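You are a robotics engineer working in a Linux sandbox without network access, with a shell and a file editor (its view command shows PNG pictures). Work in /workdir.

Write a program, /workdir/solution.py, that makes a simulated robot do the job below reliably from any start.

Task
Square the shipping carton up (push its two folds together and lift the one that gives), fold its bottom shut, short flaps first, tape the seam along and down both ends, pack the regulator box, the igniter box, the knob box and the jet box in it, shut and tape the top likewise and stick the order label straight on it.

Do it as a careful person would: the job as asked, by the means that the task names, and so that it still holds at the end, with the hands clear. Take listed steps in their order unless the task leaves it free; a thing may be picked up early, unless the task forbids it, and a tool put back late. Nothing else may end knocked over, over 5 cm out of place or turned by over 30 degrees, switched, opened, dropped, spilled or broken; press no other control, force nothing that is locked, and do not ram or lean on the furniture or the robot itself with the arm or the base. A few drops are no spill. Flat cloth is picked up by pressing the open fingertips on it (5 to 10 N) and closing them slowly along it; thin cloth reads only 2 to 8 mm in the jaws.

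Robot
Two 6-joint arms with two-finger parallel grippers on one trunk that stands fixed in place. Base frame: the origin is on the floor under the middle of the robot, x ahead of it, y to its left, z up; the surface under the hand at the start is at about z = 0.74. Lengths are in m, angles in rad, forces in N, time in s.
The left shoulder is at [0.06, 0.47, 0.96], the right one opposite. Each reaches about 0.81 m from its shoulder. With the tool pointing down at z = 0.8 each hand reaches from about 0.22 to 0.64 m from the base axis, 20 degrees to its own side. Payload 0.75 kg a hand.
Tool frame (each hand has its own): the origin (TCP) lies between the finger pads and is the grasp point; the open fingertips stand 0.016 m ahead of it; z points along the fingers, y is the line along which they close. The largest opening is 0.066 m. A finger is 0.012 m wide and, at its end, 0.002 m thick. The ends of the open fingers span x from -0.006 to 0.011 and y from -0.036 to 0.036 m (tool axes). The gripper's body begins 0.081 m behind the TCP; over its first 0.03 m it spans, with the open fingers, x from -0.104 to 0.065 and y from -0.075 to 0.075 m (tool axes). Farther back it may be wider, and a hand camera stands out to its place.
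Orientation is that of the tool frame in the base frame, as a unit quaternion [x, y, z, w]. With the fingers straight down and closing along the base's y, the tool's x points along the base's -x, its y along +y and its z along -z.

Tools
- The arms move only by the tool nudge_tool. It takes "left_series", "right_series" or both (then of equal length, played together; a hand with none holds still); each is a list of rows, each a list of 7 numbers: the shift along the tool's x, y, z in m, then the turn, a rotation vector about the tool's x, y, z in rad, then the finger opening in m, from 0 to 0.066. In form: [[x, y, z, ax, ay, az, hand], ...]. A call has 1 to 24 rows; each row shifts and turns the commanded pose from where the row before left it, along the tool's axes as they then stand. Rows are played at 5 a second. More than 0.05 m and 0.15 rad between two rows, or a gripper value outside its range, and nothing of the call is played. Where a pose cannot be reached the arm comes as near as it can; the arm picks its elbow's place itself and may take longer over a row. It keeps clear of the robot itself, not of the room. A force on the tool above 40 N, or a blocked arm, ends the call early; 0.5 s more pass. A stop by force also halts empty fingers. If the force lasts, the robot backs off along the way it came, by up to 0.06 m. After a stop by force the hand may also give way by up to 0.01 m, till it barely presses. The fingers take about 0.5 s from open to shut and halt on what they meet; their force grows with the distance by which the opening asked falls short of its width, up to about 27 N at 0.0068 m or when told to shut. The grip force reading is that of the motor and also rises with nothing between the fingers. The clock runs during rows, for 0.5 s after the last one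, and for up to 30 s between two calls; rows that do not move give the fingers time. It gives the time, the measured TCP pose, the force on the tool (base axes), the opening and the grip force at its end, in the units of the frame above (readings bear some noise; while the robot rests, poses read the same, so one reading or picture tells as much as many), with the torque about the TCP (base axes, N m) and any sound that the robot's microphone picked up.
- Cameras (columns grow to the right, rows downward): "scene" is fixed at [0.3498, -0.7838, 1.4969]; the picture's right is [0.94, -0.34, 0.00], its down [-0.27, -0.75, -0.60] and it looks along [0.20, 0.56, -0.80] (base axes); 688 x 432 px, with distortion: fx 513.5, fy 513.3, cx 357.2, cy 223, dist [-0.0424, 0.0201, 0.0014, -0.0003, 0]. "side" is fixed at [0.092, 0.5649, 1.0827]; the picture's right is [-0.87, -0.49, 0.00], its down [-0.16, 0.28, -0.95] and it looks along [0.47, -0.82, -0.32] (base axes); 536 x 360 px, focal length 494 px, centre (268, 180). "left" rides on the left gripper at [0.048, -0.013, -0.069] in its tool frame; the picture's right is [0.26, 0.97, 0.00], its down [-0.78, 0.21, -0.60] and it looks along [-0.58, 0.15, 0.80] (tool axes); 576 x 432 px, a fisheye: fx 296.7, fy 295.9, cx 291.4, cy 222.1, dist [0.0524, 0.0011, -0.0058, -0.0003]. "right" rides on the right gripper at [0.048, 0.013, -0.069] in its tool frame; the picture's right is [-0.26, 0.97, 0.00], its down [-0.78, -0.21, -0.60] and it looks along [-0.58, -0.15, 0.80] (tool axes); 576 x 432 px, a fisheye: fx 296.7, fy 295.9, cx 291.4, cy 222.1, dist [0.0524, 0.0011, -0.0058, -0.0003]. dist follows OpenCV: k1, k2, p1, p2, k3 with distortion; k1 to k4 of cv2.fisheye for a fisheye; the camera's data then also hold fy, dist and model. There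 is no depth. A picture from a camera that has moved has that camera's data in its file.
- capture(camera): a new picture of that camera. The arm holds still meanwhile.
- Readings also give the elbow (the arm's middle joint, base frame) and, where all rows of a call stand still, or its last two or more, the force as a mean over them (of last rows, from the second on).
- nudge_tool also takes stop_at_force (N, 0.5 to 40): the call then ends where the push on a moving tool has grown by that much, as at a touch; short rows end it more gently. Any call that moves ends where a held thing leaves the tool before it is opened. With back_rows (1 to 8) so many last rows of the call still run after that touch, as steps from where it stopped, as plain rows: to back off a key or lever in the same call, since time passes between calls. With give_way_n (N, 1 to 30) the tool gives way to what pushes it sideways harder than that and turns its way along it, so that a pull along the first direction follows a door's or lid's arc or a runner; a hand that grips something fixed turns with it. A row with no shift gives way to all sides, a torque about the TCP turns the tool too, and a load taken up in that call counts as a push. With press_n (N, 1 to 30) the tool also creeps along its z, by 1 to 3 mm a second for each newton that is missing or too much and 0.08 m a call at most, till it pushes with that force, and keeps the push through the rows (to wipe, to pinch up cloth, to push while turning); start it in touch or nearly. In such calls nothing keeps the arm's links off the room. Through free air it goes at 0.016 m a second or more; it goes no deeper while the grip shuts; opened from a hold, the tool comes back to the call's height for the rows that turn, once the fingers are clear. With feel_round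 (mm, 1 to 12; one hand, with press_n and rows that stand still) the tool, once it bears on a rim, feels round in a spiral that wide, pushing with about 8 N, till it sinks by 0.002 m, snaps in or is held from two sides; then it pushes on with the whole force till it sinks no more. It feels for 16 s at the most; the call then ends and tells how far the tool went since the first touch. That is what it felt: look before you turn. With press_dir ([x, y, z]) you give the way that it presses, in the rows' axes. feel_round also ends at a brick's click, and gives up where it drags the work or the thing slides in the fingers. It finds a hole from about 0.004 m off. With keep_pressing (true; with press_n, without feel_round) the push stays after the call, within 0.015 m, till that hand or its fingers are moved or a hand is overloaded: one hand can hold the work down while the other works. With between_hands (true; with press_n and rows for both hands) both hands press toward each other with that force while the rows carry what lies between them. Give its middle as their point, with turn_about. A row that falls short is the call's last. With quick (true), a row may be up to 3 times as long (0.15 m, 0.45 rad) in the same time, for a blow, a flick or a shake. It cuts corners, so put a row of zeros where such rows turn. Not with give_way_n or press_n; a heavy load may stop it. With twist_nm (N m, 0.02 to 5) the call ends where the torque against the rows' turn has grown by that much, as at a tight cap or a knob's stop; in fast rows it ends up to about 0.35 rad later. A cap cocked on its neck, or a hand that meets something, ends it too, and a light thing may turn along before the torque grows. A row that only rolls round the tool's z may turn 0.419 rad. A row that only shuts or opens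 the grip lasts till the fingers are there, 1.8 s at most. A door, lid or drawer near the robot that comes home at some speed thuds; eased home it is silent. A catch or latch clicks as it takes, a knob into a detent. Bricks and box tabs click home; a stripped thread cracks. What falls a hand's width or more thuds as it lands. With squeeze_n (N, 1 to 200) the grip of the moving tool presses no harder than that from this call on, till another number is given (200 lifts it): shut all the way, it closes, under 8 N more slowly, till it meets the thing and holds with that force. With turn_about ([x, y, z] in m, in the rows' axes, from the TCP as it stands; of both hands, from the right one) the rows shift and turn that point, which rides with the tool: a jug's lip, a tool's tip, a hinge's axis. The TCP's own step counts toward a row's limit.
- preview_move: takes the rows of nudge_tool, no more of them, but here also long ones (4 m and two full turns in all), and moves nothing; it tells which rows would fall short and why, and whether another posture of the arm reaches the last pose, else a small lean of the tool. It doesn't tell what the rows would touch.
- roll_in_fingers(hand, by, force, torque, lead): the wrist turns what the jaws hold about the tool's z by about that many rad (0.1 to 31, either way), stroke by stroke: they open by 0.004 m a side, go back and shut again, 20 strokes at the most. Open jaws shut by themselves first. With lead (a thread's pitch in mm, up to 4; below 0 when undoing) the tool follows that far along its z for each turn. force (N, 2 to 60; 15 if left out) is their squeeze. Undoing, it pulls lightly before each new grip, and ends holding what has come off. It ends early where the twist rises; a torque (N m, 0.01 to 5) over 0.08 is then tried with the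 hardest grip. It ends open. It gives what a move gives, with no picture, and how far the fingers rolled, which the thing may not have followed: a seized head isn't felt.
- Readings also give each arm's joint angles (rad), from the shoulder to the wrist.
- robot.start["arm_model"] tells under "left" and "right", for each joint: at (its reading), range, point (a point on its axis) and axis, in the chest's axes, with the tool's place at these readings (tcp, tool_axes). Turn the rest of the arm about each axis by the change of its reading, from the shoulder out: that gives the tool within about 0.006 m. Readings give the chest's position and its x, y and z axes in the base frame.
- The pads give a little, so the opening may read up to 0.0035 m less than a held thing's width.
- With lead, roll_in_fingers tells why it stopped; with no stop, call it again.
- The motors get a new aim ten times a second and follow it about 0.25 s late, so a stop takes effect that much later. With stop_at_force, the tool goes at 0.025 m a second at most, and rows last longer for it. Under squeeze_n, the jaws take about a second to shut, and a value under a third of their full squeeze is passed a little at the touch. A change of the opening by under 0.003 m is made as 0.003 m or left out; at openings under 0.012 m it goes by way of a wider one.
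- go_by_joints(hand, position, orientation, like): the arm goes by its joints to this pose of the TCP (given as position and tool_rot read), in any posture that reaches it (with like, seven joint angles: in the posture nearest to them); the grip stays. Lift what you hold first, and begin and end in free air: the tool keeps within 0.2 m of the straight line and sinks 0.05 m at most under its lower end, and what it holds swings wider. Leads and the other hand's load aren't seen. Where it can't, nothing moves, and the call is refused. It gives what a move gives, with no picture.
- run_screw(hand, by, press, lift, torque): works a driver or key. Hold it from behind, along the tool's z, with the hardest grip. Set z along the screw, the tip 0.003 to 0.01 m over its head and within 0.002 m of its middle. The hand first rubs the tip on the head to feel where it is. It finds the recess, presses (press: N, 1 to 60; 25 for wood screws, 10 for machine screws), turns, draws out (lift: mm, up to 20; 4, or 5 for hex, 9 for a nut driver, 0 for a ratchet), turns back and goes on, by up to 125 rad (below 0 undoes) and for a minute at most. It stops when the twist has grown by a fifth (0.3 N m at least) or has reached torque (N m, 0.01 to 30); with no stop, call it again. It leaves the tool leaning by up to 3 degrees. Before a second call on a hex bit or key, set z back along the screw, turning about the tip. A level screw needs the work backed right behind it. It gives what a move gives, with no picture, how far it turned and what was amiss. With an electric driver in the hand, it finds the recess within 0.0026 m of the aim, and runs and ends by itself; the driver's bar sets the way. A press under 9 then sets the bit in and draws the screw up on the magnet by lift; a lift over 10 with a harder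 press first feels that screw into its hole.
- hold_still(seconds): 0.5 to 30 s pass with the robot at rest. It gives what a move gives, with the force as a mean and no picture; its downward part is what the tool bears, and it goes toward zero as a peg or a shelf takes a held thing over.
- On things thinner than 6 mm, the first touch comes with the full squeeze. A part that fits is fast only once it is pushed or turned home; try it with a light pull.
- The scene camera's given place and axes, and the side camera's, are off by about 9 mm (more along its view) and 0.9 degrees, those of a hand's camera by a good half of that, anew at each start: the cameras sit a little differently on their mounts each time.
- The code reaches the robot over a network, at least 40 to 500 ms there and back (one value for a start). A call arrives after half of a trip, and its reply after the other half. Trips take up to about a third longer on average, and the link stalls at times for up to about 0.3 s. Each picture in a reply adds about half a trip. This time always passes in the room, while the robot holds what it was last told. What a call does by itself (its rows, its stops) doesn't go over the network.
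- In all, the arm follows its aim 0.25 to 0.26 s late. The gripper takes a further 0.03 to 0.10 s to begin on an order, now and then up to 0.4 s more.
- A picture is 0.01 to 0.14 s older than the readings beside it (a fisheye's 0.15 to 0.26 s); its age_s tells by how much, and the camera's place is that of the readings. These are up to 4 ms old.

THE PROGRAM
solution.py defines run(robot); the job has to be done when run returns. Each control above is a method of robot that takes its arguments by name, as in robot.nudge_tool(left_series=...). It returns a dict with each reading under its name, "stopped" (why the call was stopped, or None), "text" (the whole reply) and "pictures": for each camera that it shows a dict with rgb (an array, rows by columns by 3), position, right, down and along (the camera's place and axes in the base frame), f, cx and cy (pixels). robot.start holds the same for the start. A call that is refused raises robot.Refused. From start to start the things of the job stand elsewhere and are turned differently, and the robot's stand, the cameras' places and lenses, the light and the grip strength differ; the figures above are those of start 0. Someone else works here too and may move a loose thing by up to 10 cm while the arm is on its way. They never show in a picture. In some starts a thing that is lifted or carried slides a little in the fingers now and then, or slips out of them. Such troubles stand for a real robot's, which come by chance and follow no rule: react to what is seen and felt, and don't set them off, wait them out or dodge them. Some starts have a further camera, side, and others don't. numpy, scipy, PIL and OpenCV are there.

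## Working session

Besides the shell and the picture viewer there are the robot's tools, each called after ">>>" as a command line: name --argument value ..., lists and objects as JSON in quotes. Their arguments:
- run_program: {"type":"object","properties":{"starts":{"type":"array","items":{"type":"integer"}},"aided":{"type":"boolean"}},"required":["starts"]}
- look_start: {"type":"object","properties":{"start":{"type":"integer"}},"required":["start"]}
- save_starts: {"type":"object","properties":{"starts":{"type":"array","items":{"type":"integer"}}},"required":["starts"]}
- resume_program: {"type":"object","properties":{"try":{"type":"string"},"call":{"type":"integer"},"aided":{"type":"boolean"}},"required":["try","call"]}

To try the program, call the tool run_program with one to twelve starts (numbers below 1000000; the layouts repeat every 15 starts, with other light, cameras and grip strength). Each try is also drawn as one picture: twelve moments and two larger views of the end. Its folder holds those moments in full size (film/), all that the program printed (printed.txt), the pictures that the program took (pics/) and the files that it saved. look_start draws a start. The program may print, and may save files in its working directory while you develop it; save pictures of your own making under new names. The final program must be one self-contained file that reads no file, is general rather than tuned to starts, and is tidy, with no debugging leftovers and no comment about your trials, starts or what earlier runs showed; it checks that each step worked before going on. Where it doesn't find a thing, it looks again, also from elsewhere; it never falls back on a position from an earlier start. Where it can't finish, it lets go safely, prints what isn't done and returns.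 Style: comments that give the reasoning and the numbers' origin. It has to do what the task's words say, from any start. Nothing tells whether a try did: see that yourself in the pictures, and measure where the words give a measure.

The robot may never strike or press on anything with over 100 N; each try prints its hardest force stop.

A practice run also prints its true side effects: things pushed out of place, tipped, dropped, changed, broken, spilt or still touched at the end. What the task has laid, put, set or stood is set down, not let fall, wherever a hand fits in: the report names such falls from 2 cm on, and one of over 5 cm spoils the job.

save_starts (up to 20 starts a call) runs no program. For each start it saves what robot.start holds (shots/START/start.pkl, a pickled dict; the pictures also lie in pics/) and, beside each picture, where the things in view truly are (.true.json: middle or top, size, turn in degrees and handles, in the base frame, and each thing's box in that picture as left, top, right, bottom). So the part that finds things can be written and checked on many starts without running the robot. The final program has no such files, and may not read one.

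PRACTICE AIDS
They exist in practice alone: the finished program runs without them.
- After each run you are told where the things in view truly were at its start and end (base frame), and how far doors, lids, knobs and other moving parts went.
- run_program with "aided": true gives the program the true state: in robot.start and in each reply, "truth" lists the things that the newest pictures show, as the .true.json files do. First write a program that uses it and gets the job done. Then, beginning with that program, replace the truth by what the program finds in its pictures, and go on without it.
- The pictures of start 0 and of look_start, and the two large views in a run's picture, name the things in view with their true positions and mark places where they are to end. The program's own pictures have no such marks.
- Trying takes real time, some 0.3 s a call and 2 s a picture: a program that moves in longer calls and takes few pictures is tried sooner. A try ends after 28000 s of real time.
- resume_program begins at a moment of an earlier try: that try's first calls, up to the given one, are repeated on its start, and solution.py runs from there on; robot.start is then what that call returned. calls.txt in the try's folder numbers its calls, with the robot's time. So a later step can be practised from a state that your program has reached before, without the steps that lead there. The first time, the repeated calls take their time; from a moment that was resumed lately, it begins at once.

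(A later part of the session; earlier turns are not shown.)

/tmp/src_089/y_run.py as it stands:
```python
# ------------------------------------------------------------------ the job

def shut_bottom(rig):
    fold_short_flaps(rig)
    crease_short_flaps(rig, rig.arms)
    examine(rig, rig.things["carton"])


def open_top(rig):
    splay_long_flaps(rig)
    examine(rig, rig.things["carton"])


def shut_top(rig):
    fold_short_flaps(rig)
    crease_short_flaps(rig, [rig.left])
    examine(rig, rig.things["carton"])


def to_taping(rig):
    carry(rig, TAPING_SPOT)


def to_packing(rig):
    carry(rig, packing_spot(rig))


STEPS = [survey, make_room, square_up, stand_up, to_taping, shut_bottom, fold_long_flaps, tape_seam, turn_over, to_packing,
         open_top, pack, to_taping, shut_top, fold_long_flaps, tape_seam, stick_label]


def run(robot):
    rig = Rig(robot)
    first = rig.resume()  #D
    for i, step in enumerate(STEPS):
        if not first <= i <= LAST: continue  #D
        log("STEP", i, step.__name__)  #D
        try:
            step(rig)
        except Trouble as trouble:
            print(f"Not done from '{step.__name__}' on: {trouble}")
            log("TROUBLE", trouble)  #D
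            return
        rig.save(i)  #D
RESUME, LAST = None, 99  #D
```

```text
truly, parts that move: shipping carton left bottom flap turns from 90 (shut) to 0 (open) degrees: 0 at the start, 0 to 156.5 on the way, 89.7 at the end; shipping carton front bottom flap turns from 90 (shut) to 0 (open) degrees: 0 at the start, -2.6 to 90.3 on the way, 90 at the end; shipping carton left wall turns from 90 (shut) to 0 (open) degrees: 2 at the start, 2 to 135 on the way, 87.8 at the end; shipping carton left top flap turns from 90 (shut) to 0 (open) degrees: 0 at the start, 0 to 172 on the way, 90.2 at the end; shipping carton back bottom flap turns from 90 (shut) to 0 (open) degrees: 0 at the start, -2.8 to 90.3 on the way, 90 at the end; shipping carton front top flap turns from 90 (shut) to 0 (open) degrees: 0 at the start, -52.3 to 90.3 on the way, 90.3 at the end; shipping carton back wall turns from 90 (shut) to 0 (open) degrees: 178 at the start, 45 to 178 on the way, 92.2 at the end; shipping carton right bottom flap turns from 90 (shut) to 0 (open) degrees: -0 at the start, -0 to 159.4 on the way, 89.7 at the end

start 54: the program ran to its end; ended at 1501 s after 651 calls; force stops 0; side effects: none; picture: runs/111_start54/film.png
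truly, at the start (base frame, m): shipping carton middle [0.454, -0.134, 0.742], turned -90.0 degrees; regulator box middle [0.346, 0.039, 0.759], turned -180.0 degrees; shipping carton inside top [0.409, -0.134, 0.828], turned -90.0 degrees; igniter box middle [0.525, 0.033, 0.755], turned -83.0 degrees; knob box middle [0.381, 0.23, 0.759], turned 145.0 degrees; jet box middle [0.473, 0.181, 0.753], turned -9.0 degrees; order label middle [0.574, 0.142, 0.815], turned -90.0 degrees; shipping carton left bottom flap middle [0.364, -0.098, 0.749], turned to 0.0 degrees (shut 90.0, open 0.0); shipping carton front bottom flap middle [0.36, -0.134, 0.742], turned to 0.0 degrees (shut 90.0, open 0.0); shipping carton back bottom flap middle [0.36, -0.303, 0.752], turned to 0.0 degrees (shut 90.0, open 0.0); shipping carton left wall middle [0.454, -0.098, 0.749], turned to 2.0 degrees (shut 90.0, open 0.0); shipping carton right bottom flap middle [0.364, -0.339, 0.745], turned to -0.0 degrees (shut 90.0, open 0.0); shipping carton back wall middle [0.454, -0.303, 0.752], turned to 178.0 degrees (shut 90.0, open 0.0); shipping carton right wall middle [0.454, -0.339, 0.745], turned to 2.0 degrees (shut 90.0, open 0.0); shipping carton left top flap middle [0.544, -0.098, 0.749], turned to 0.0 degrees (shut 90.0, open 0.0); shipping carton front top flap middle [0.548, -0.134, 0.742], turned to 0.0 degrees (shut 90.0, open 0.0)
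truly, at the end (base frame, m): shipping carton middle [0.452, 0.001, 0.792], turned -42.0 degrees; regulator box middle [0.443, -0.104, 0.766], turned -132.0 degrees; shipping carton inside top [0.394, -0.064, 0.748], turned -42.0 degrees; igniter box middle [0.442, -0.106, 0.8], turned -132.0 degrees; knob box middle [0.387, -0.055, 0.764], turned 138.0 degrees; jet box middle [0.391, -0.058, 0.796], turned -41.0 degrees; order label middle [0.423, -0.029, 0.845], turned -132.0 degrees; rack post middle [0.489, 0.493, 0.806], turned -90.0 degrees; rack post middle [0.489, 0.443, 0.806], turned -90.0 degrees; brass thumb nut middle [0.36, 0.493, 0.761], turned -90.0 degrees; brass thumb nut middle [0.416, 0.493, 0.761], turned -90.0 degrees; brass thumb nut middle [0.304, 0.493, 0.761], turned -90.0 degrees
truly, parts that move: shipping carton left bottom flap turns from 90 (shut) to 0 (open) degrees: 0 at the start, 0 to 155.6 on the way, 89.7 at the end; shipping carton front bottom flap turns from 90 (shut) to 0 (open) degrees: 0 at the start, -2.6 to 90.3 on the way, 90 at the end; shipping carton back bottom flap turns from 90 (shut) to 0 (open) degrees: 0 at the start, -1.5 to 90.4 on the way, 90 at the end; shipping carton left wall turns from 90 (shut) to 0 (open) degrees: 2 at the start, 2 to 135 on the way, 87.9 at the end; shipping carton right bottom flap turns from 90 (shut) to 0 (open) degrees: -0 at the start, -0 to 161.8 on the way, 89.7 at the end; shipping carton back wall turns from 90 (shut) to 0 (open) degrees: 178 at the start, 45 to 178 on the way, 92.1 at the end; shipping carton right wall turns from 90 (shut) to 0 (open) degrees: 2 at the start, 2 to 135 on the way, 87.9 at the end; shipping carton left top flap turns from 90 (shut) to 0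 (open) degrees: 0 at the start, 0 to 160.7 on the way, 90.7 at the end

start 60: the program ran to its end; ended at 1566 s after 706 calls; force stops 0; side effects: none; picture: runs/111_start60/film.png
truly, at the start (base frame, m): shipping carton middle [0.57, -0.259, 0.742], turned -93.0 degrees; regulator box middle [0.443, 0.027, 0.759], turned 161.0 degrees; shipping carton inside top [0.526, -0.256, 0.828], turned -93.0 degrees; igniter box middle [0.352, 0.095, 0.755], turned -6.0 degrees; knob box middle [0.566, -0.071, 0.759], turned -98.0 degrees; jet box middle [0.452, 0.194, 0.753], turned 140.0 degrees; order label middle [0.542, 0.068, 0.815], turned -92.0 degrees; label feeder middle [0.568, 0.068, 0.777], turned -92.0 degrees; shipping carton front bottom flap middle [0.476, -0.254, 0.742], turned to 0.0 degrees (shut 90.0, open 0.0); shipping carton left bottom flap middle [0.482, -0.219, 0.749], turned to 0.0 degrees (shut 90.0, open 0.0); shipping carton back bottom flap middle [0.467, -0.423, 0.752], turned to 0.0 degrees (shut 90.0, open 0.0); shipping carton left wall middle [0.572, -0.224, 0.749], turned to 2.0 degrees (shut 90.0, open 0.0); shipping carton back wall middle [0.561, -0.428, 0.752], turned to 178.0 degrees (shut 90.0, open 0.0); rack post middle [0.539, 0.343, 0.806], turned -90.0 degrees; shipping carton left top flap middle [0.662, -0.229, 0.749], turned to 0.0 degrees (shut 90.0, open 0.0); shipping carton front top flap middle [0.664, -0.264, 0.742], turned to 0.0 degrees (shut 90.0, open 0.0)
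truly, at the end (base frame, m): shipping carton middle [0.464, 0.001, 0.792], turned -44.0 degrees; regulator box middle [0.453, -0.109, 0.766], turned 46.0 degrees; shipping carton inside top [0.404, -0.062, 0.748], turned -44.0 degrees; igniter box middle [0.451, -0.108, 0.8], turned 45.0 degrees; knob box middle [0.394, -0.054, 0.765], turned -134.0 degrees; jet box middle [0.4, -0.062, 0.796], turned 136.0 degrees; order label middle [0.436, -0.031, 0.845], turned -134.0 degrees; rack post middle [0.539, 0.393, 0.806], turned -90.0 degrees
truly, parts that move: shipping carton front bottom flap turns from 90 (shut) to 0 (open) degrees: 0 at the start, -2.1 to 90.3 on the way, 90 at the end; shipping carton left bottom flap turns from 90 (shut) to 0 (open) degrees: 0 at the start, 0 to 161.7 on the way, 89.7 at the end; shipping carton back bottom flap turns from 90 (shut) to 0 (open) degrees: 0 at the start, -1.5 to 90.3 on the way, 90 at the end; shipping carton left wall turns from 90 (shut) to 0 (open) degrees: 2 at the start, 2 to 135 on the way, 87.9 at the end; shipping carton back wall turns from 90 (shut) to 0 (open) degrees: 178 at the start, 45 to 178 on the way, 92.1 at the end; shipping carton left top flap turns from 90 (shut) to 0 (open) degrees: 0 at the start, 0 to 162.5 on the way, 90 at the end; shipping carton front top flap turns from 90 (shut) to 0 (open) degrees: 0 at the start, -53.6 to 90.3 on the way, 90.3 at the end; shipping carton back top flap turns from 90 (shut) to 0 (open) degrees: 0 at the start, -51.6 to 90.3 on the way, 89.7 at the end
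Mishap in 'pack the knob box': the knob box sits askew in the fingers
again: pack the knob box
```

```bash
cd /workdir && dev/sum 111 2>&1 | cut -c1-220 | head -60; RUN=111_start48 dev/lg . 170 | sed -n '1,400p' | grep -n "Mishap\|again\|=== \|step" | head -40
```

```text
== runs/111_start30
[6 from 5@281] stroke rip | rip rip, rip rip, rip rip, rip, rip, rip | rip rip | | 0.1 0.0004
[6 from 5@281] taped [1 1 1] True
[16 from 15@586] stroke rip | rip, rip, rip rip, rip rip, rip, rip | rip | rip, snap, rip | 0.106 0.0002
[16 from 15@586] taped [1 1 1] True
[17 from 16@676] askew 0.7792865255039771
== runs/111_start44
[6 from 5@204] stroke rip | rip rip, rip, rip rip, rip rip, rip, rip | rip | rip | 0.106 0.0007
[6 from 5@204] taped [1 1 1] True
[16 from 15@487] stroke rip | rip rip, rip, rip rip, rip rip, rip, rip rip | rip | rip, snap, rip | 0.112 0.0
[16 from 15@487] taped [1 1 1] True
[17 from 16@577] askew 0.17340644266138838
== runs/111_start46
[6 from 5@209] stroke rip | rip rip, rip, rip rip, rip rip, rip, rip | rip rip | rip | 0.1 0.0
[6 from 5@209] taped [1 1 1] True
[16 from 15@521] stroke rip | rip, rip, rip rip, rip rip, rip, rip | rip | rip, snap, rip | 0.1 0.0002
[16 from 15@521] taped [1 1 1] True
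[17 from 16@615] askew 0.42945003913996516
== runs/111_start47
[6 from 5@210] stroke rip | rip rip, rip, rip rip, rip rip, rip, rip, rip | rip | rip | 0.106 0.0008
[6 from 5@210] taped [1 1 1] True
[16 from 15@496] stroke rip | rip rip, rip, rip rip, rip rip, rip | rip rip | snap, rip | 0.106 0.0008
[16 from 15@496] taped [1 1 1] True
[17 from 16@586] askew 0.18204768108481062
== runs/111_start48
[6 from 5@215] MISHAP gun stopped in row 10 (right hand): the held thing left the tool; the commanded pose is now the measured one
[6 from 5@215] MISHAP stopped in row 9 (right hand): the arm was blocked; the commanded pose is now the measured one
[6 from 5@215] taped [0 0 1] False
[6 from 5@215] AGAIN shut and tape the bottom
[6 from 5@215] MISHAP the carton has slid from under the hand
[6 from 5@215] NO CHAIN [('right', array([0.26 , 0.363, 1.082, 0.833, 2.044, -0.175]), array([0.397, -0.249, 1.127]), array([0.419, -0.27 , 1.163
[6 from 5@215] taped [0 0 1] False
[6 from 5@215] AGAIN shut and tape the bottom
[6 from 5@215] stroke rip | rip rip, rip, rip rip, rip rip, rip rip | rip | rip | 0.1 0.0
[6 from 5@215] taped [1 1 1] True
[7 from 6@468] MISHAP the left hand cannot reach
[7 from 6@468] AGAIN turn the carton over
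[7 from 6@468] MISHAP the left hand cannot reach
[7 from 6@468] AGAIN turn the carton over
[7 from 6@468] MISHAP the left hand cannot reach
[7 from 6@468] AGAIN turn the carton over
[7 from 6@468] MISHAP the left hand cannot reach
[7 from 6@468] AGAIN turn the carton over
[7 from 6@468] MISHAP the left hand cannot reach
[7 from 6@468] AGAIN turn the carton over
[7 from 6@468] MISHAP the left hand cannot reach
[7 from 6@468] AGAIN turn the carton over
[7 from 6@468] MISHAP the left hand cannot reach
[7 from 6@468] AGAIN turn the carton over
[7 from 6@468] MISHAP the left hand cannot reach
[7 from 6@468] AGAIN turn the carton over
[7 from 6@468] TROUBLE it did not work in 8 attempts
== runs/111_start49
[6 from 5@167] stroke rip | rip rip, rip, rip rip, rip rip, rip, rip | rip rip | rip | 0.1 0.0
[6 from 5@167] MISHAP stopped in row 5 (right hand): the held thing left the tool; the commanded pose is now the measured one
[6 from 5@167] taped [1 1 1] True
[16 from 15@462] stroke rip | rip, rip, rip rip, rip rip, rip, rip | rip | rip, snap, rip | 0.106 0.0
[16 from 15@462] taped [1 1 1] True
[17 from 16@582] askew 0.3796698474270386
== runs/111_start50
```

View /workdir/runs/111_start48/film.png

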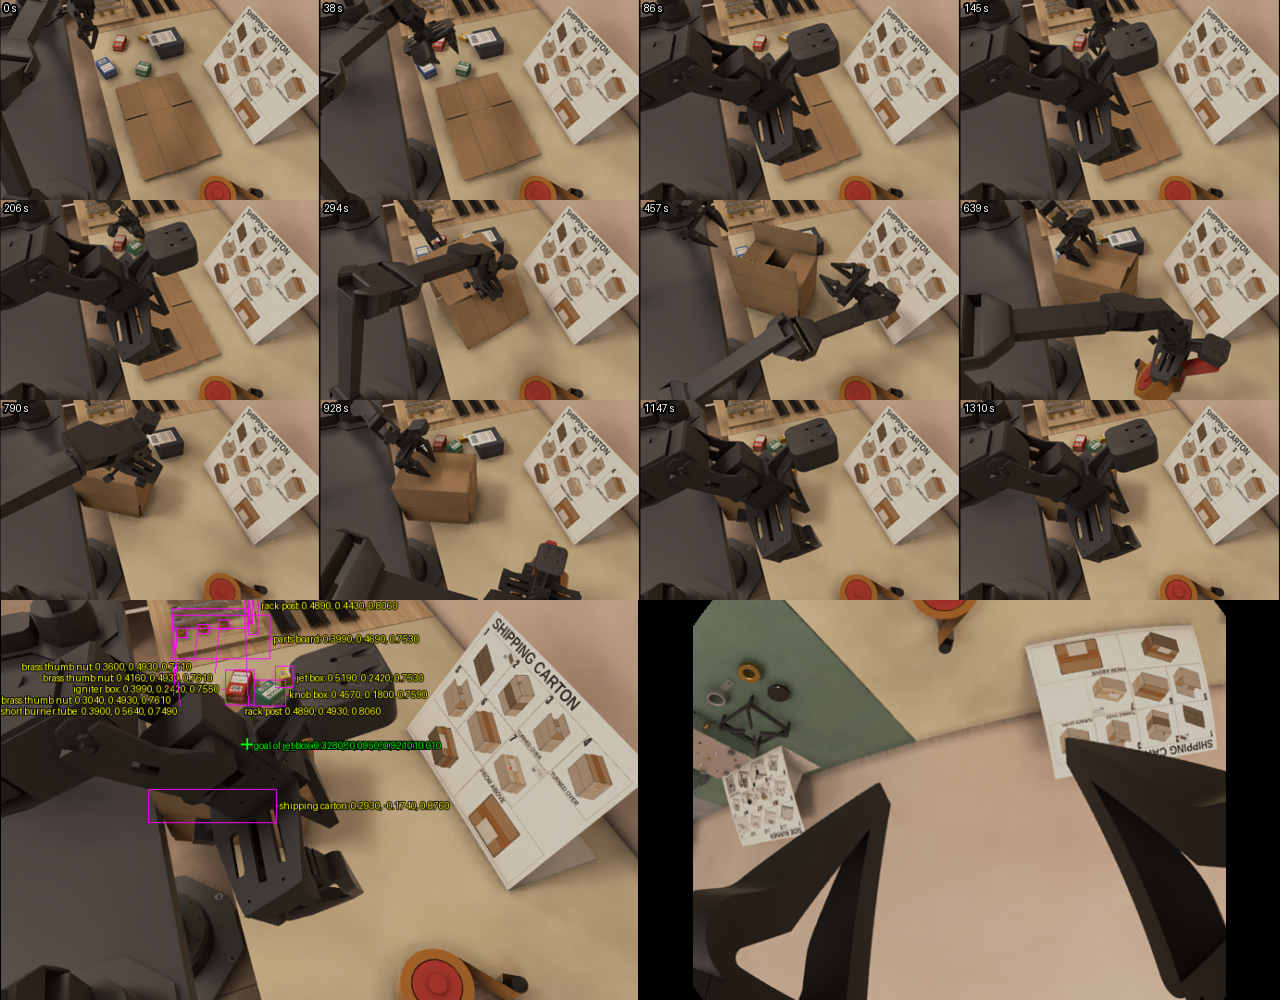

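```bash
cd /workdir && cat src/h_tape.py src/y_run.py
```

```text
# ------------------------------------------------------------------- taping

SWING_SPOT = np.array([0.48, -0.53, 0])   # where the gun is turned round, clear of the carton and the table's edge
GUN_SPOT = np.array([0.5, -0.56, 10])     # place and heading at which a fallen gun is laid down anew
AIMING = (-0.11, 0.045, -14)              # where the roller is shown to the left camera

# The right hand on the gun's handle, close to the head, in the gun's axes. Its slant keeps
# it off the roll, and keeps the wrist from coming straight in the middle of the seam.
GUN_GRIP = np.array([-0.04, -0.016, -0.004]), frame([sin(36), 0, -cos(36)], -Y)


def gun_axes(carton, lean):
    """The gun hanging head down over the seam and leaning forward."""
    a, b = -Z * cos(lean) - carton.t * sin(lean), Z * sin(lean) - carton.t * cos(lean)
    return np.column_stack([a, b, np.cross(a, b)])


def roller_pose(carton, grip, along, up, lean, aside=0.0, heel=0.0):
    """The hand's pose that brings the gun's roller to a place on the seam."""
    G = turn(carton.t, heel) @ gun_axes(carton, lean)
    return carton.at(along, aside, up) + G @ (grip[0] - ROLLER), G @ grip[1]


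def gun_way(place):
    """From the gun at rest to the gun hanging ready. It is stood on its head (193 mm from the grip) before
    it is lifted: held level, it would twist in the fingers."""
    def raised(point, pitch, course, up):
        height = TABLE + 0.193 * sin(pitch) + 0.025 * cos(pitch) + up
        return level(point, height), turn(Z, course) @ turn(Y, pitch) @ GUN_GRIP[1]

    start, last = level(place) + turn(Z, place[2]) @ GUN_GRIP[0], COURSE + 90
    lift = [raised(start + (SWING_SPOT - start) * s, 50 * s, place[2] + (30 - place[2]) * s, 0.008 * (s > 0))
            for s in np.linspace(0, 1, 11)]
    swing = [raised(SWING_SPOT, np.interp(a, (110, last), (50, 90)), a, np.interp(a, (30, 50), (0.008, 0.06)))
             for a in np.linspace(30, last, 16)]
    return lift, swing


def find_gun(rig):
    """Look at the gun from above, until it is seen where it was expected. If it has slipped
    from the hand, it may lie anywhere on the right of the table, any way up."""
    gun, shots = rig.things["tape gun"], []
    for eye, target, roll in VIEWS["right"]:
        if gun:
            eye, target = gun.handle(-0.02) + [-0.07, 0, 0.3], gun.handle(-0.02)
        shots.append(rig.view(rig.right, np.array(eye), level(target, TABLE), roll * (len(shots) > 0)))
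        guesses = [Gun(lie, swing=180) for lie in GUN_RESTS]
        merits = [merit(find(shots, guess, (0.2, 0.8, -0.85, -0.15))) for guess in guesses]
        expected, gun = gun, guesses[np.argmax(merits)] if max(merits) else None
        log("   gun search", np.round(merits), gun and gun.pose, rig.now.get("red tape gun"))  #D
        if (gun and expected and gun.roll == expected.roll
                and np.linalg.norm(gun.handle(-0.09) - expected.handle(-0.09)) < 0.04):
            rig.things["tape gun"] = gun
            return gun
    raise Trouble("the tape gun is not to be seen")


def tipping_ways(gun):
    """Ways to tip a gun that stands on edge onto its side, best hub up. Beyond 25 degrees it goes by itself."""
    ahead, start = gun.axes[:, 0], gun.handle(-0.09)
    for lean, sense, jaw in product((0, 15, -15, 30, -30), (1, -1), (1, -1)):
        R = frame(ahead * sin(lean) - Z * cos(lean), left_of(ahead) * jaw)
        edge = level(start, TABLE) - left_of(ahead) * sense * 0.018
        poses = [(edge + M @ (start - edge), M @ R) for M in (turn(ahead, sense * tip) for tip in (0, 15, 30, 45))]
        yield abs(lean) / 60 + 0.3 * (sense * gun.roll > 0), poses


def laying_ways(gun):
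    """Ways to bring a gun that lies on either side to GUN_SPOT.

    Held by the end of its handle, 0.27 from the head, it swings in the jaws until it hangs.
    Lowered with its head dragging, it lies down to whichever side the hand leads it."""
    ahead, out = gun.axes[:, 0], heading(GUN_SPOT[2])
    start, end = gun.handle(-0.12), Gun().altered(..., GUN_SPOT).handle(-0.12)
    least = wrap(GUN_SPOT[2] + gun.roll - gun.pose[2])
    swings = least, least - np.copysign(360, least)
    # Outward and upward from the grip's last place, and the hand's lean, which first swings the head outward.
    down = ((0.1, 0.28, -15), (0.2, 0.28, 30), (0.14, 0.255, 30), (0.06, 0.228, 25),
            (0, 0.19, 20), (-0.015, 0.137, 15), (0, 0, 0))
    for lean, run, jaw, swing in product((0, 15, -15, 30, -30), (0.1, 0.2, 0), (1, -1), swings):
        def axes(lean, swing=0, jaw=jaw):
            return turn(Z, swing) @ frame(ahead * sin(lean) - Z * cos(lean), left_of(ahead) * jaw)

        top, over = start + ahead * run + Z * 0.28, end + out * 0.1 + Z * 0.28
        poses = [(start, axes(lean)), (start + Z * 0.14, axes(lean))]
        poses += [(top + (over - top) * s, axes(lean * (1 - s), swing * s)) for s in np.linspace(0, 1, 7)]
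        poses += [(end + out * along + Z * up, axes(slant * cos(gun.roll), swing)) for along, up, slant in down]
        yield abs(lean) / 60 + abs(run - 0.1) + abs(swing) / 360, poses


def drag_gun(rig, gun):
    """Pull a fallen gun into the open, with the fingertips pressed on the far side of its roll."""
    arm, pull = rig.right, level(SWING_SPOT - gun.handle(-0.06))
    top = gun.centre + gun.axes @ gun.lie @ HUB - unit(pull) * 0.022 + Z * (0.025 + 0.025 * abs(sin(gun.roll)))

    def pose(arm, key):
        return arm.eased(tipped(top + pull * key[0] + Z * key[1], frame(-Z, left_of(pull), -X)))

    keys = (0, 0.015), (0, -0.03), (0.8, -0.02), (0.8, 0.07)
    hover(rig, [arm], pose, keys, 0)
    rig.follow({arm: through([pose(arm, key) for key in keys], 0.007)}, [arm])
    log("   lay drag", rig.now.get("red tape gun"))  #D
    gun.pose[:2] += 0.8 * pull[:2]


def lay_gun(rig, gun):
    """Bring a fallen gun a step nearer to lying hub up at GUN_SPOT."""
    arm, others, on_edge = rig.right, rig.faces(gun)[1:], abs(gun.roll) == 90
    ways = tipping_ways(gun) if on_edge else laying_ways(gun)
    options = [(cost, [offset(poses[0], Z * 0.12)] + poses, poses) for cost, poses in ways
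               if clearance(np.vstack([hand_balls(pose, 0.05) for pose in poses]), others) > 0.005]
    try:
        poses = rig.approach(arm, options, 0.05)
    except Trouble:
        return drag_gun(rig, gun)
    rig.go({arm: offset(poses[0], Z * 0.05)}, exact=True)
    rig.go({arm: poses[0]}, 0.01, exact=True)
    rig.grasp(arm, gun, 0.015, 0.036)
    rig.follow({arm: through(poses, 0.01, 0.08)}, [arm])
    rig.release(arm, 0.05)
    rig.go({arm: offset(arm.aim, Z * 0.02, 0.1)})
    log("   lay", rig.now.get("red tape gun"))  #D
    if not on_edge:
        rig.things["tape gun"] = Gun().altered(..., GUN_SPOT)


def fetch_gun(rig):
    """Take the gun and let it hang ready over SWING_SPOT.
    For that it has to lie hub up, pointing away from the robot and clear of the carton."""
    arm = rig.right
    for _ in range(6):
        gun = find_gun(rig)
        lift, swing = gun_way(gun.pose)
        poses = [offset(lift[0], Z * 0.12)] + lift + swing + [roller_pose(rig.things["carton"], GUN_GRIP, *AIMING)]
        lies_well = gun.roll == 0 and abs(gun.pose[2] - 15) < 35 and gun.pose[1] < -0.38
        if lies_well and arm.postures(through(poses, 0.03, 0.15)):
            break
        lay_gun(rig, gun)
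    else:
        raise Trouble("the tape gun cannot be laid ready")
    rig.approach(arm, [(0, poses, None)], 0.05)
    gun.swing = 20   # From this near, only the round hub may show.
    confirm(rig, arm, gun)
    lift, swing = gun_way(gun.pose)
    rig.go({arm: offset(lift[0], Z * 0.05)}, exact=True)
    rig.go({arm: lift[0]}, 0.01, exact=True)
    rig.grasp(arm, gun, 0.015, 0.036)   # The handle is 20 by 29 mm.
    if rig.gun_home is None:
        rig.gun_home = gun.pose.copy()
    rig.follow({arm: through(lift, 0.012, 0.06)}, [arm])
    rig.follow({arm: through(swing, 0.02, 0.1)})


def stow_gun(rig):
    """Lay the gun back where it was first taken from."""
    arm = rig.right
    lift, swing = gun_way(rig.gun_home)
    rig.go({arm: (level(swing[-1][0], arm.aim[0][2]), swing[-1][1])}, 0.03)
    rig.follow({arm: through([arm.aim] + swing[::-1], 0.02, 0.1)})
    rig.follow({arm: through(lift[::-1], 0.012, 0.06)}, [arm])
    rig.release(arm, 0.05)
    rig.things["tape gun"].pose = rig.gun_home.copy()
    rig.go({arm: offset(arm.aim, Z * 0.08, 0.05)})


def gun_at_home(rig):
    """Whether the gun lies as it was found, well within the 5 cm and 30 degrees that the task allows."""
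    gun = find_gun(rig)
    miss = gun.pose - rig.gun_home
    log("gun home", miss)  #D
    return gun.roll == 0 and np.linalg.norm(miss[:2]) < 0.035 and abs(wrap(miss[2])) < 20


def return_gun(rig):
    if not gun_at_home(rig):
        fetch_gun(rig)
        stow_gun(rig)


def gun_miss(shot, carton, along, up, lean):
    """From a picture taken along the seam: how far the roller lies beside the seam and above
    the place that it was sent to, and by what angle (rad) the gun hangs over to that side."""
    steps = np.arange(-60, 61)[:, None, None] * 0.001

    def tape_round(spot):
        middle = carton.at(along, 0, up) + gun_axes(carton, lean) @ (spot - ROLLER)
        return sample(shot.colour("tape"), shot.pixels(middle + steps * carton.v + steps.swapaxes(0, 1) * Z))

    # The tape round the roller is 48 mm wide, with other colours beside it and below.
    band = np.pad(np.ones((49, 19), np.float32), ((6, 6), (6, 0)))
    match = cv2.matchTemplate(tape_round(ROLLER - Y * 0.008), band, cv2.TM_CCOEFF_NORMED)
    i, j = np.unravel_index(match.argmax(), match.shape)
    roll = tape_round(np.array([0.062, -0.036, 0]))[:, 50:70].mean(1) > 0.5   # its face, 80 mm above the roller
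    if match.max() < 0.5 or not 30 < roll.sum() < 65:
        raise Trouble("the gun is not over the seam")
    # The seam is the one dark line on the top.
    top = carton.at(along + 0.045) + steps[35:86] * carton.v + steps[40:81].swapaxes(0, 1) * carton.t
    bright = sample(shot.tone, shot.pixels(top))[..., 2].mean(1)
    dip = (bright[:-10] + bright[10:]) / 2 - bright[5:-5]
    seam = (dip.argmax() - 20) * (dip.max() > 0.08)
    log("   roller", i - 30, j - 42, "seam", seam, "tilt", np.degrees((i + 30 - np.flatnonzero(roll).mean()) / 80).round(1), match.max().round(2), roll.sum(), dip.max().round(2))  #D
    return (i - 30 - seam) * 0.001, (j - 42) * 0.001, (i + 30 - np.flatnonzero(roll).mean()) / 80


def aim_gun(rig):
    """The gun turns and slides in the fingers, and its tape takes only within 15 mm of the seam and about 5 degrees
    of straight. So the camera of the hand that holds the flaps measures it. Returns the true grip."""
    carton, (left, right), grip = rig.things["carton"], rig.arms, GUN_GRIP
    rig.go({right: (level(right.aim[0], roller_pose(carton, grip, *AIMING)[0][2]), right.aim[1])})
    for _ in range(4):
        rig.go({right: roller_pose(carton, grip, *AIMING)}, exact=True)
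        aside, up, tilt = gun_miss(rig.look(left), carton, *AIMING)
        M = rot(-Y * tilt)
        grip = ROLLER + M @ (grip[0] - ROLLER + X * up + Z * aside), M @ grip[1]
        rig.held = grip; rig.state()  #D
        if np.hypot(aside, up) < 0.006 and abs(tilt) < 0.04:
            break
    return grip


def run_tape(rig, grip):
    """One stroke: up the far end wall, along the seam and down the near end wall, where the blade cuts.
    The left hand holds the flaps until the tape does, and then keeps the carton from sliding.
    Tape that takes is heard to rip off the roll. Returns whether it was laid in one piece."""
    carton, (left, right) = rig.things["carton"], rig.arms

    def roll(*keys, step=0.006):
        """Lead the roller through places (along, up, lean, ...), and return what was heard meanwhile."""
        rig.heard, poses = "", [roller_pose(carton, grip, *key) for key in keys]
        rig.follow({right: through([right.aim] + poses, step, 0.05)}, [right])
        rig.state(keys[-1])  #D
        return rig.heard

    def steady(across, up):
        """The left fingertips on the top, with the hand leaning out of the gun's way."""
        away = carton.t * cos(63) + carton.v * sin(63)
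        return tipped(carton.at(0, across, up), frame(-Z - away, left_of(away), Z))

    roll((-0.15, 0.03, -22), step=0.012)
    rig.go({right: roller_pose(carton, grip, -0.15, -0.038, -26)}, 0.012, exact=True)
    # The roller meets an end wall 0.1355 from the middle. Pressed there, it sags by 0.8 of what it is aimed beyond.
    for along in (-0.104, -0.094, -0.084):
        sag = 0.8 * (along + 0.127)
        if "rip" in roll((along, sag - 0.048, -26)):
            break
    far = roll((along + 0.003, sag - 0.006, -26))
    # Pressed on the top, the hand gives way by 5 mm and 2.5 degrees toward the far side.
    give = -0.004, 2.5
    # The roller passes the corners in the air: pressed over them, it would twist the gun in the fingers.
    top = roll((-0.142, 0, -24), (-0.136, 0.022, -18), (-0.107, 0.022, -10), (-0.107, -0.003, -8, *give))
    top += roll((-0.05, -0.003, 2, *give))
    if "rip" not in far or "snap" in top:
        raise Trouble("the tape has not taken")
    rig.shift({left: Z * 0.065})
    left.grip = 0
    rig.go({left: steady(0.062, 0.02)}, exact=True)
    rig.go({left: steady(0.062, -0.026)}, 0.006, [left])
    top += roll((0.02, -0.003, 8, *give))
    top += roll((0.112, -0.003, 18, *give))
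    top += roll((0.12, 0.022, 22), (0.146, 0.016, 42), (0.15, -0.008, 58))
    rig.go({left: steady(0.012, -0.028)}, 0.01, [left])   # In line with the push, so that the carton does not turn.
    # Pressed on the wall, the gun turns in the jaws and forces them open: by 3 mm, and its blade would cut too soon.
    near, gap = "", right.gap
    for along in np.arange(0.112, 0.08, -0.006):
        near += roll((along, -0.006, 58), step=0.004)
        if right.gap > gap + 0.0016 or along < 0.101 and "rip" in near:
            break
    near += roll((along, -0.016, 58))
    tail = roll((along, -0.033, 58))
    # Swung back upright, the gun brings its blade into the tape.
    roll((0.14, -0.042, 48), (0.155, -0.046, 20), (0.165, -0.046, 8))
    roll((0.24, -0.046, 8))
    log("stroke", *[h.replace("heard:", "") + " |" for h in (far, top, near, tail)], round(along, 3), round(right.gap - gap, 4))  #D
    return "rip" in near + tail and "snap" not in top + near


def ready_gun(rig):
    """Fetch and aim the gun. If it slips, the left hand goes on holding the flaps while it is taken up again."""
    for _ in range(2):
        try:
            fetch_gun(rig)
            rig.save("gun")  #D
            return aim_gun(rig)
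        except Trouble as trouble:
            if rig.right.held:
                raise
            print(f"Mishap with the tape gun: {trouble}")
            log("MISHAP gun", trouble)  #D
            rig.back_off(rig.right)
    raise Trouble("the tape gun is not in the hand")


def seal(rig):
    """Fold the long flaps and tape them. Whatever happens meanwhile, the gun goes back to its place."""
    carton, (left, right), rig.strip_whole = rig.things["carton"], rig.arms, False
    fold_long_flaps(rig)
    before = carton.centre
    locate([rig.view(right, carton.at(-0.24, -0.1, 0.24), carton.centre)], carton)
    if np.linalg.norm(carton.centre - before) > 0.025:
        raise Trouble("the carton has slid from under the hand")
    rig.shift({left: -Z * 0.012}, touching=[left])
    try:
        rig.strip_whole = run_tape(rig, ready_gun(rig))
    finally:
        rig.shift({left: Z * 0.1 + carton.v * 0.05})
        rig.rest(left)
        if right.held:
            rig.shift({right: Z * 0.12 - carton.v * 0.05})
            stow_gun(rig)


def tape_along(shots, line, across):
    """The share of a line's points that are taped. Glare changes the tape's colour, so it is told by being unlike
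    the card on both sides: bare card differs by under 0.02, tape in one shot or another by over 0.08."""
    # Three lines on the card to one side, three on the tape (which is 48 mm wide) and three to the other side.
    offsets = np.array([-0.054, -0.048, -0.042, -0.011, 0.006, 0.011, 0.042, 0.048, 0.054])
    unlike = []
    for shot in shots:
        tone = sample(shot.tone, shot.pixels(line + offsets[:, None, None] * across))
        one, middle, other = tone[..., :2].reshape(3, 3, -1, 2).mean(1)
        unlike.append(np.linalg.norm([one - middle, other - middle], axis=-1).min(0) * (tone[..., 2].min(0) > -1.8))
    return (np.max(unlike, axis=0) > 0.045).mean()


def sealed(rig):
    """Whether one strip of tape is seen along the whole seam and 30 mm or more down both end walls."""
    carton = rig.things["carton"]
    carton, shots = examine(rig, carton.altered(slice(4, 8), 90), carton.altered(slice(4, 8), (50, 90, 50, 90)))
    shares = [tape_along(shots, np.linspace(carton.at(-0.116), carton.at(0.116)), carton.v)]
    for arm in rig.arms:
        shot = rig.view(arm, carton.at(0.27 * arm.sign, -0.02, 0.11), carton.at(0.1 * arm.sign))
        ends = [carton.at((HALF_LONG + CARD) * arm.sign, 0, up) for up in (-0.01, -0.03)]
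        shares.append(tape_along([shot], np.linspace(*ends), carton.v))
    log("taped", np.round(shares, 2), rig.strip_whole)  #D
    return rig.strip_whole and min(shares) > 0.7
# ------------------------------------------------------------------ the job

def given(*functions, **arguments):
    """A step and its check, with the same arguments filled in."""
    return [partial(function, **arguments) for function in functions]


# Each step with the check that looks whether it has worked. A check also brings the things' poses up to date.
JOB = [("find the things", survey, lambda rig: rig.edge is not None),
       ("make room", make_room, has_room),
       ("square the carton", square_up, squared),
       ("stand it bottom up", stand_up, stands),
       ("place it for taping", *given(carry, stands_at, spot=taping_spot)),
       ("fold the short bottom flaps", shut_short_flaps, short_flaps_in),
       ("shut and tape the bottom", seal, sealed),
       ("turn the carton over", turn_over, is_upright),
       ("place it for packing", *given(carry, stands_at, spot=packing_spot)),
       ("open its top wide", splay_long_flaps, long_flaps_out),
       *[(f"pack the {name}", *given(pack, packed, name=name)) for name in PACKING],
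       ("place it for taping again", *given(carry, stands_at, spot=taping_spot)),
       ("fold the short top flaps", shut_short_flaps, short_flaps_in),
       ("shut and tape the top", seal, sealed),
       ("stick the label on", stick_label, labelled),
       ("put the tape gun back", return_gun, gun_at_home)]
ATTEMPTS = 8   # One thing may well slip or be moved several times over.


def accomplish(rig, name, step, check):
    """Do a step until its check holds. Things may be moved or slip meanwhile, so a mishap only leads to a new look."""
    for _ in range(ATTEMPTS):
        try:
            step(rig)
        except Trouble as trouble:
            print(f"Mishap in '{name}': {trouble}")
            log("MISHAP", trouble)  #D
            rig.back_off(*rig.arms)
        if check(rig):
            return
        log("AGAIN", name); print("again:", name)  #D
    raise Trouble(f"it did not work in {ATTEMPTS} attempts")


def run(robot):
    """Do the job. Where a step cannot be done: say what is left, set down what is held and draw back."""
    rig = Rig(robot)
    first = rig.resume()  #D
    for i, entry in enumerate(JOB):
        if not first <= i <= LAST: continue  #D
        log("STEP", i, entry[0])  #D
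        try:
            accomplish(rig, *entry)
        except (Trouble, robot.Refused) as trouble:
            print(f"Gave up: {trouble}. Not done:", "; ".join(name for name, _, _ in JOB[i:]))
            log("TROUBLE", trouble)  #D
            with suppress(Trouble, robot.Refused):
                rig.back_off(*rig.arms)
            return
        rig.save(i)  #D
    rig.rest(*rig.arms)
RESUME, LAST = None, 99  #D
```

```bash
cd /workdir && RUN=111_start48 dev/lg . 200 | awk '/STEP 6/,/STEP 7/' | cut -c1-200 | head -120
```

```text
STEP 6 shut and tape the bottom
travel left [0.9 0.5 1 0.1 1 0.1] [0 -0.1 0] 0.01
460 l [0.428 -0.008 1.063] miss [-1 1 -2] [0 0 0] F [-6 8 -4] g 39.7
travel right [0.4 0.2 1.4 0.7 1.6 -1.9] [0 0 0] 0.007
468 r [0.381 -0.189 1.064] miss [-1 -2 -2] [0 0 0] F [7 2 2] g 39.7
469 l [0.428 -0.01 1.005] miss [-1 -1 0] [0 0 0] F [2 -2 3] g 39.7
469 r [0.381 -0.187 1.006] miss [-1 0 1] [0 0 0] F [2 0 2] g 39.7
 ~ 473 bbf 2>30; fbf -0>38
473 l [0.407 -0.045 1.002] miss [14 7 9] [0 -1 1] F [-2 12 3] g 40.3
473 r [0.417 -0.146 0.997] miss [0 -3 4] [0 0 0] F [-9 -9 2] g 40.3
 >> 40 [0.346, -0.152, 0.876] -38.0 90 bbf=30 fbf=38 lbf=94 lw=88 rbf=95 rw=88
 ~ 477 carton [3 5 0] 0; bbf 30>90; fbf 38>90
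477 l [0.391 -0.064 0.948] miss [4 -4 14] [-1 -1 0] F [2 -4 9] g 39.4
477 r [0.426 -0.133 0.95] miss [3 3 15] [2 0 -1] F [6 0 18] g 39.4
 >> 98 [0.349, -0.147, 0.876] -38.0 90 bbf=90 btf=4 fbf=90 lbf=94 lw=88 rbf=95 rw=88
478 l [0.384 -0.07 0.95] miss [6 -1 14] [-1 -1 0] F [-4 10 4] g 65.9
480 l [0.384 -0.075 0.945] miss [6 -2 13] [-1 -1 0] F [-4 8 4] g 65.9
 ~ 482 carton [-3 -4 0] 0
482 r [0.449 -0.175 1.032] miss [0 0 2] [0 0 0] F [-2 0 -3] g 39.7
482 l [0.381 -0.075 0.95] miss [4 -5 24] [-3 -2 0] F [4 -10 6] g 65.9
 >> [0.347, -0.148, 0.876] -38.0 90 bbf=87 btf=2 fbf=86 lbf=90 lw=88 rbf=92 rw=88
travel right [0.1 0.5 0.9 0.8 2.1 -0.1] [0 0 0] 0.053
487 r [0.443 -0.284 1.102] miss [1 -1 -2] [0 0 0] F [-1 0 -4] g 65.6
shot 41 right [0.14 0.49 0.94 0.83 2.08 -0.12]
 locate carton [0.7 90] [0.395 -0.082 141.48 88.011 89.818 90 90 88.856] moved [4.076 4.106 1.047]
489 l [0.382 -0.077 0.946] miss [4 -7 33] [-3 -2 0] F [-4 2 19] g 65.6
travel right [-0.4 0.2 1.6 0.2 1.6 -0.1] [0 0 0] 0.127
492 r [0.414 -0.586 0.978] miss [2 2 -6] [1 0 0] F [8 -4 0] g 65.6
shot 42 right [-0.42 0.22 1.58 0.21 1.54 -0.14]
 gun search [93 33 0 0] [0.469 -0.56 9.744] None
travel right [-0.5 0 2.3 1 0.4 1.7] [0 0 0] 0.044
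501 r [0.431 -0.583 0.887] miss [-2 0 2] [0 0 0] F [5 -3 -1] g 49.6
shot 43 right [-0.5 0.04 2.3 1 0.43 1.71]
 locate tape gun [0.7 103] [0.468 -0.562 9.572] moved [-1.333 -2.302 -0.172]
504 r [0.431 -0.584 0.816] miss [0 1 1] [0 0 0] F [0 0 1] g 49.6
506 r [0.432 -0.586 0.765] miss [1 -1 0] [0 0 0] F [-4 2 4] g 49.6
jaws [('r', 21.8)]
514 r [0.478 -0.53 0.908] miss [-2 0 -4] [0 0 0] F [-9 2 -5] g 21.8
524 r [0.477 -0.529 0.988] miss [-3 1 -5] [0 1 0] F [-5 5 -4] g 21.8
SAVED gun 111_start48 call 243
527 r [0.475 -0.531 1.136] miss [-1 -2 -4] [0 0 0] F [1 1 -8] g 21.8
 heard: thud
530 r [0.514 -0.345 1.146] miss [-30 -149 5] [-5 -6 0] F [-2 0 -1] g 0.0 stopped in row 10 (right hand): the held thing left the tool; the commanded pose is now th
stopped in row 10 (right hand): the held thing left the tool; the commanded pose is now the measured one [array([-0.05, 0.02, 1.53, 0.91, 1.12, -1.05])]
MISHAP gun stopped in row 10 (right hand): the held thing left the tool; the commanded pose is now the measured one
jaws [('r', 19.8)]
533 r [0.515 -0.345 1.155] miss [1 0 -2] [0 0 0] F [-6 0 -4] g 19.8
535 r [0.493 -0.38 1.193] miss [0 -1 -1] [0 0 0] F [2 0 -4] g 19.8
536 r [0.492 -0.38 1.194] miss [-1 0 1] [0 0 0] F [1 1 -3] g 19.8
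travel right [-0.1 -0.5 1.7 0 1.3 0] [0 0 0] 0.232
538 r [0.363 -0.503 1.197] miss [0 1 0] [0 0 0] F [5 -1 4] g 19.8
travel right [-0.4 0.2 1.6 0.2 1.6 -0.1] [0 0 0] 0.144
541 r [0.412 -0.59 0.984] miss [0 1 0] [1 0 0] F [-7 3 -3] g 65.9
shot 44 right [-0.43 0.21 1.57 0.2 1.55 -0.13]
 gun search [0 0 0 0] None None
travel right [-0.1 0.3 1.1 0 1.9 0] [0 0 0] 0.143
548 r [0.475 -0.514 1.073] miss [1 1 0] [-1 0 0] F [-10 2 -6] g 65.9
shot 45 right [-0.12 0.34 1.07 0.04 1.89 -0.01]
 gun search [0 70 0 0] [0.621 -0.519 159.619] None
travel right [0 0.5 1.2 -0.4 1.3 -1.6] [0 0 0] 0.134
559 r [0.581 -0.524 0.98] miss [-1 -1 -1] [0 0 0] F [0 0 2] g 65.9
shot 46 right [0.03 0.46 1.24 -0.4 1.26 -1.6]
 gun search [0 112 0 0] [0.621 -0.519 159.984] None
travel right [-0.1 1 0.7 -0.1 0.9 0.3] [0 0 0] 0.065
 ~ 574 red tape gun [139 24 -331] 108
574 r [0.729 -0.575 0.883] miss [1 0 1] [0 0 0] F [-14 3 -1] g 49.9
576 r [0.728 -0.574 0.809] miss [0 1 -3] [0 0 0] F [-6 1 2] g 49.9
577 r [0.727 -0.573 0.811] miss [-1 2 -1] [0 0 0] F [-2 1 -4] g 49.9
578 r [0.73 -0.578 0.766] miss [2 -3 4] [0 0 0] F [-13 1 2] g 49.9
580 r [0.731 -0.575 0.764] miss [2 0 2] [0 -1 0] F [2 0 2] g 49.9
jaws [('r', 21.8)]
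606 r [0.388 -0.599 0.77] miss [4 -2 8] [-1 -1 0] F [-12 4 22] g 21.8
 ~ 608 red tape gun [-2 -1 -4] 0
jaws [('r', 49.6)]
610 r [0.382 -0.597 0.88] miss [-3 0 -2] [0 0 0] F [0 0 -5] g 49.6
 lay {'name': 'red tape gun', 'centre': [0.505, -0.56, 0.769], 'size': [0.307, 0.125, 0.058], 'yaw': 11.0, 'tilt': 0, 'foot_top_z': [0.74, 0.798], 'handles': [[0.416, -0.595, 0.769]]}
travel right [-0.4 0.3 1.4 0.2 1.6 -0.1] [0 0 0] 0.054
612 r [0.445 -0.588 0.984] miss [0 1 0] [0 0 0] F [-7 3 -3] g 65.6
shot 47 right [-0.39 0.31 1.42 0.19 1.6 -0.12]
 gun search [96 32 0 0] [0.501 -0.56 10.999] None
travel right [-0.5 0.1 2.2 1 0.4 1.8] [0 0 0] 0.044
621 r [0.464 -0.586 0.886] miss [0 -2 1] [-1 0 0] F [6 -3 -2] g 49.6
shot 48 right [-0.46 0.12 2.18 0.95 0.43 1.78]
 locate tape gun [0.64 96] [0.499 -0.563 10.692] moved [-1.173 -2.771 -0.307]
624 r [0.465 -0.585 0.816] miss [2 1 1] [0 0 0] F [2 -1 2] g 49.6
625 r [0.462 -0.587 0.813] miss [-1 0 -2] [0 0 0] F [1 0 3] g 49.6
626 r [0.463 -0.585 0.765] miss [1 2 0] [0 0 0] F [-3 1 4] g 49.6
jaws [('r', 21.8)]
633 r [0.479 -0.533 0.907] miss [-1 -3 -5] [0 1 0] F [-8 0 -5] g 21.8
644 r [0.476 -0.532 0.985] miss [-4 -2 -8] [0 1 0] F [-6 4 -4] g 21.8
SAVED gun 111_start48 call 285
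646 r [0.477 -0.534 1.136] miss [0 -2 -5] [0 1 0] F [0 -1 -9] g 21.8
651 r [0.544 -0.193 1.138] miss [-1 3 -4] [-2 0 0] F [-8 -2 -8] g 21.8
652 r [0.544 -0.196 1.138] miss [-1 -1 -3] [0 0 0] F [7 3 -3] g 21.8
shot 49 left [1.09 0.61 1.16 -0.3 0.72 0.59]
 roller 5 -4 seam 4 tilt 1.8 0.93 48 0.94
 >> [0.348, -0.151, 0.876] -38.0 90 bbf=81 fbf=78 lbf=90 lw=88 rbf=92 rw=88
 gun roller [-106 9 41] believed [-109 -1 39] lean -14 tilt 2.2 yaw 0.8 twist [0 1 1] F [7 3 -3]
655 r [0.598 -0.231 1.122] miss [1 0 5] [0 0 0] F [-11 -2 -9] g 21.8
 >> (-0.15, 0.03, -22) [0.348, -0.151, 0.876] -38.0 90 bbf=81 fbf=78 lbf=90 lw=88 rbf=92 rw=88
 gun roller [-148 12 38] believed [-151 2 34] lean -22 tilt 1.2 yaw 1.2 twist [1 1 0] F [-11 -2 -9]
658 r [0.61 -0.239 1.048] miss [4 -1 6] [0 -1 0] F [2 1 -1] g 21.8
659 r [0.606 -0.239 1.04] miss [0 -1 -2] [0 0 0] F [12 1 -3] g 21.8
 heard: rip
661 r [0.577 -0.22 1.052] miss [7 -10 1] [-1 -2 0] F [16 -2 -2] g 22.4
 >> (-0.104, -0.029599999999999994, -26) [0.348, -0.151, 0.876] -38.0 90 bbf=81 fbf=78 lbf=90 lw=90 rbf=92 rw=90
 gun roller [-135 7 -39] believed [-122 -2 -33] lean -19 tilt 1.1 yaw 0.9 twist [0 1 5] F [16 -2 -2]
 heard: rip
664 r [0.573 -0.216 1.095] miss [5 -8 2] [-1 -2 0] F [3 -4 -5] g 22.4
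 >> (-0.10099999999999999, 0.012400000000000007, -26) [0.348, -0.151, 0.876] -38.0 90 bbf=81 fbf=78 lbf=90 lw=90 rbf=92 rw=90
 gun roller [-131 5 5] believed [-116 -3 10] lean -19 tilt 0.8 yaw 0.2 twist [0 1 5] F [3 -4 -5]
671 r [0.539 -0.184 1.107] miss [5 -8 3] [-2 -2 0] F [2 -4 -2] g 21.8
 >> (-0.107, -0.003, -8, -0.004, 2.5) [0.346, -0.15, 0.876] -38.0 90 bbf=81 fbf=78 lbf=90 lw=90 rbf=92 rw=90
 gun roller [-133 0 -2] believed [-124 -6 -3] lean -3 tilt -2.2 yaw 1.1 twist [0 0 2] F [2 -4 -2]
 ~ 675 carton [-26 19 0] 0
675 r [0.471 -0.128 1.11] miss [7 -7 -2] [-3 -3 1] F [13 2 -1] g 23.4
 >> (-0.05, -0.003, 2, -0.004, 2.5) [0.32, -0.131, 0.876] -38.0 90 bbf=81 fbf=78 lbf=90 lw=91 rbf=91 rw=91
 gun roller [-132 -2 -4] believed [-73 -8 -6] lean 13 tilt -4.0 yaw -0.0 twist [0 -1 7] F [13 2 -1]
 ~ 677 carton [-36 27 0] 2; bbf 81>53; fbf 78>52
677 l [0.381 -0.076 1.017] miss [0 2 5] [-1 0 0] F [-1 1 -4] g 65.9Traceback (most recent call last):
  File "/workdir/dev/lg", line 9, in <module>
    if re.search(sys.argv[1] if len(sys.argv)>1 else '.',l): print(l[:int(sys.argv[2]) if len(sys.argv)>2 else 200])
                                                             ~~~~~^^^^^^^^^^^^^^^^^^^^^^^^^^^^^^^^^^^^^^^^^^^^^^^^^^
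BrokenPipeError: [Errno 32] Broken pipe
```

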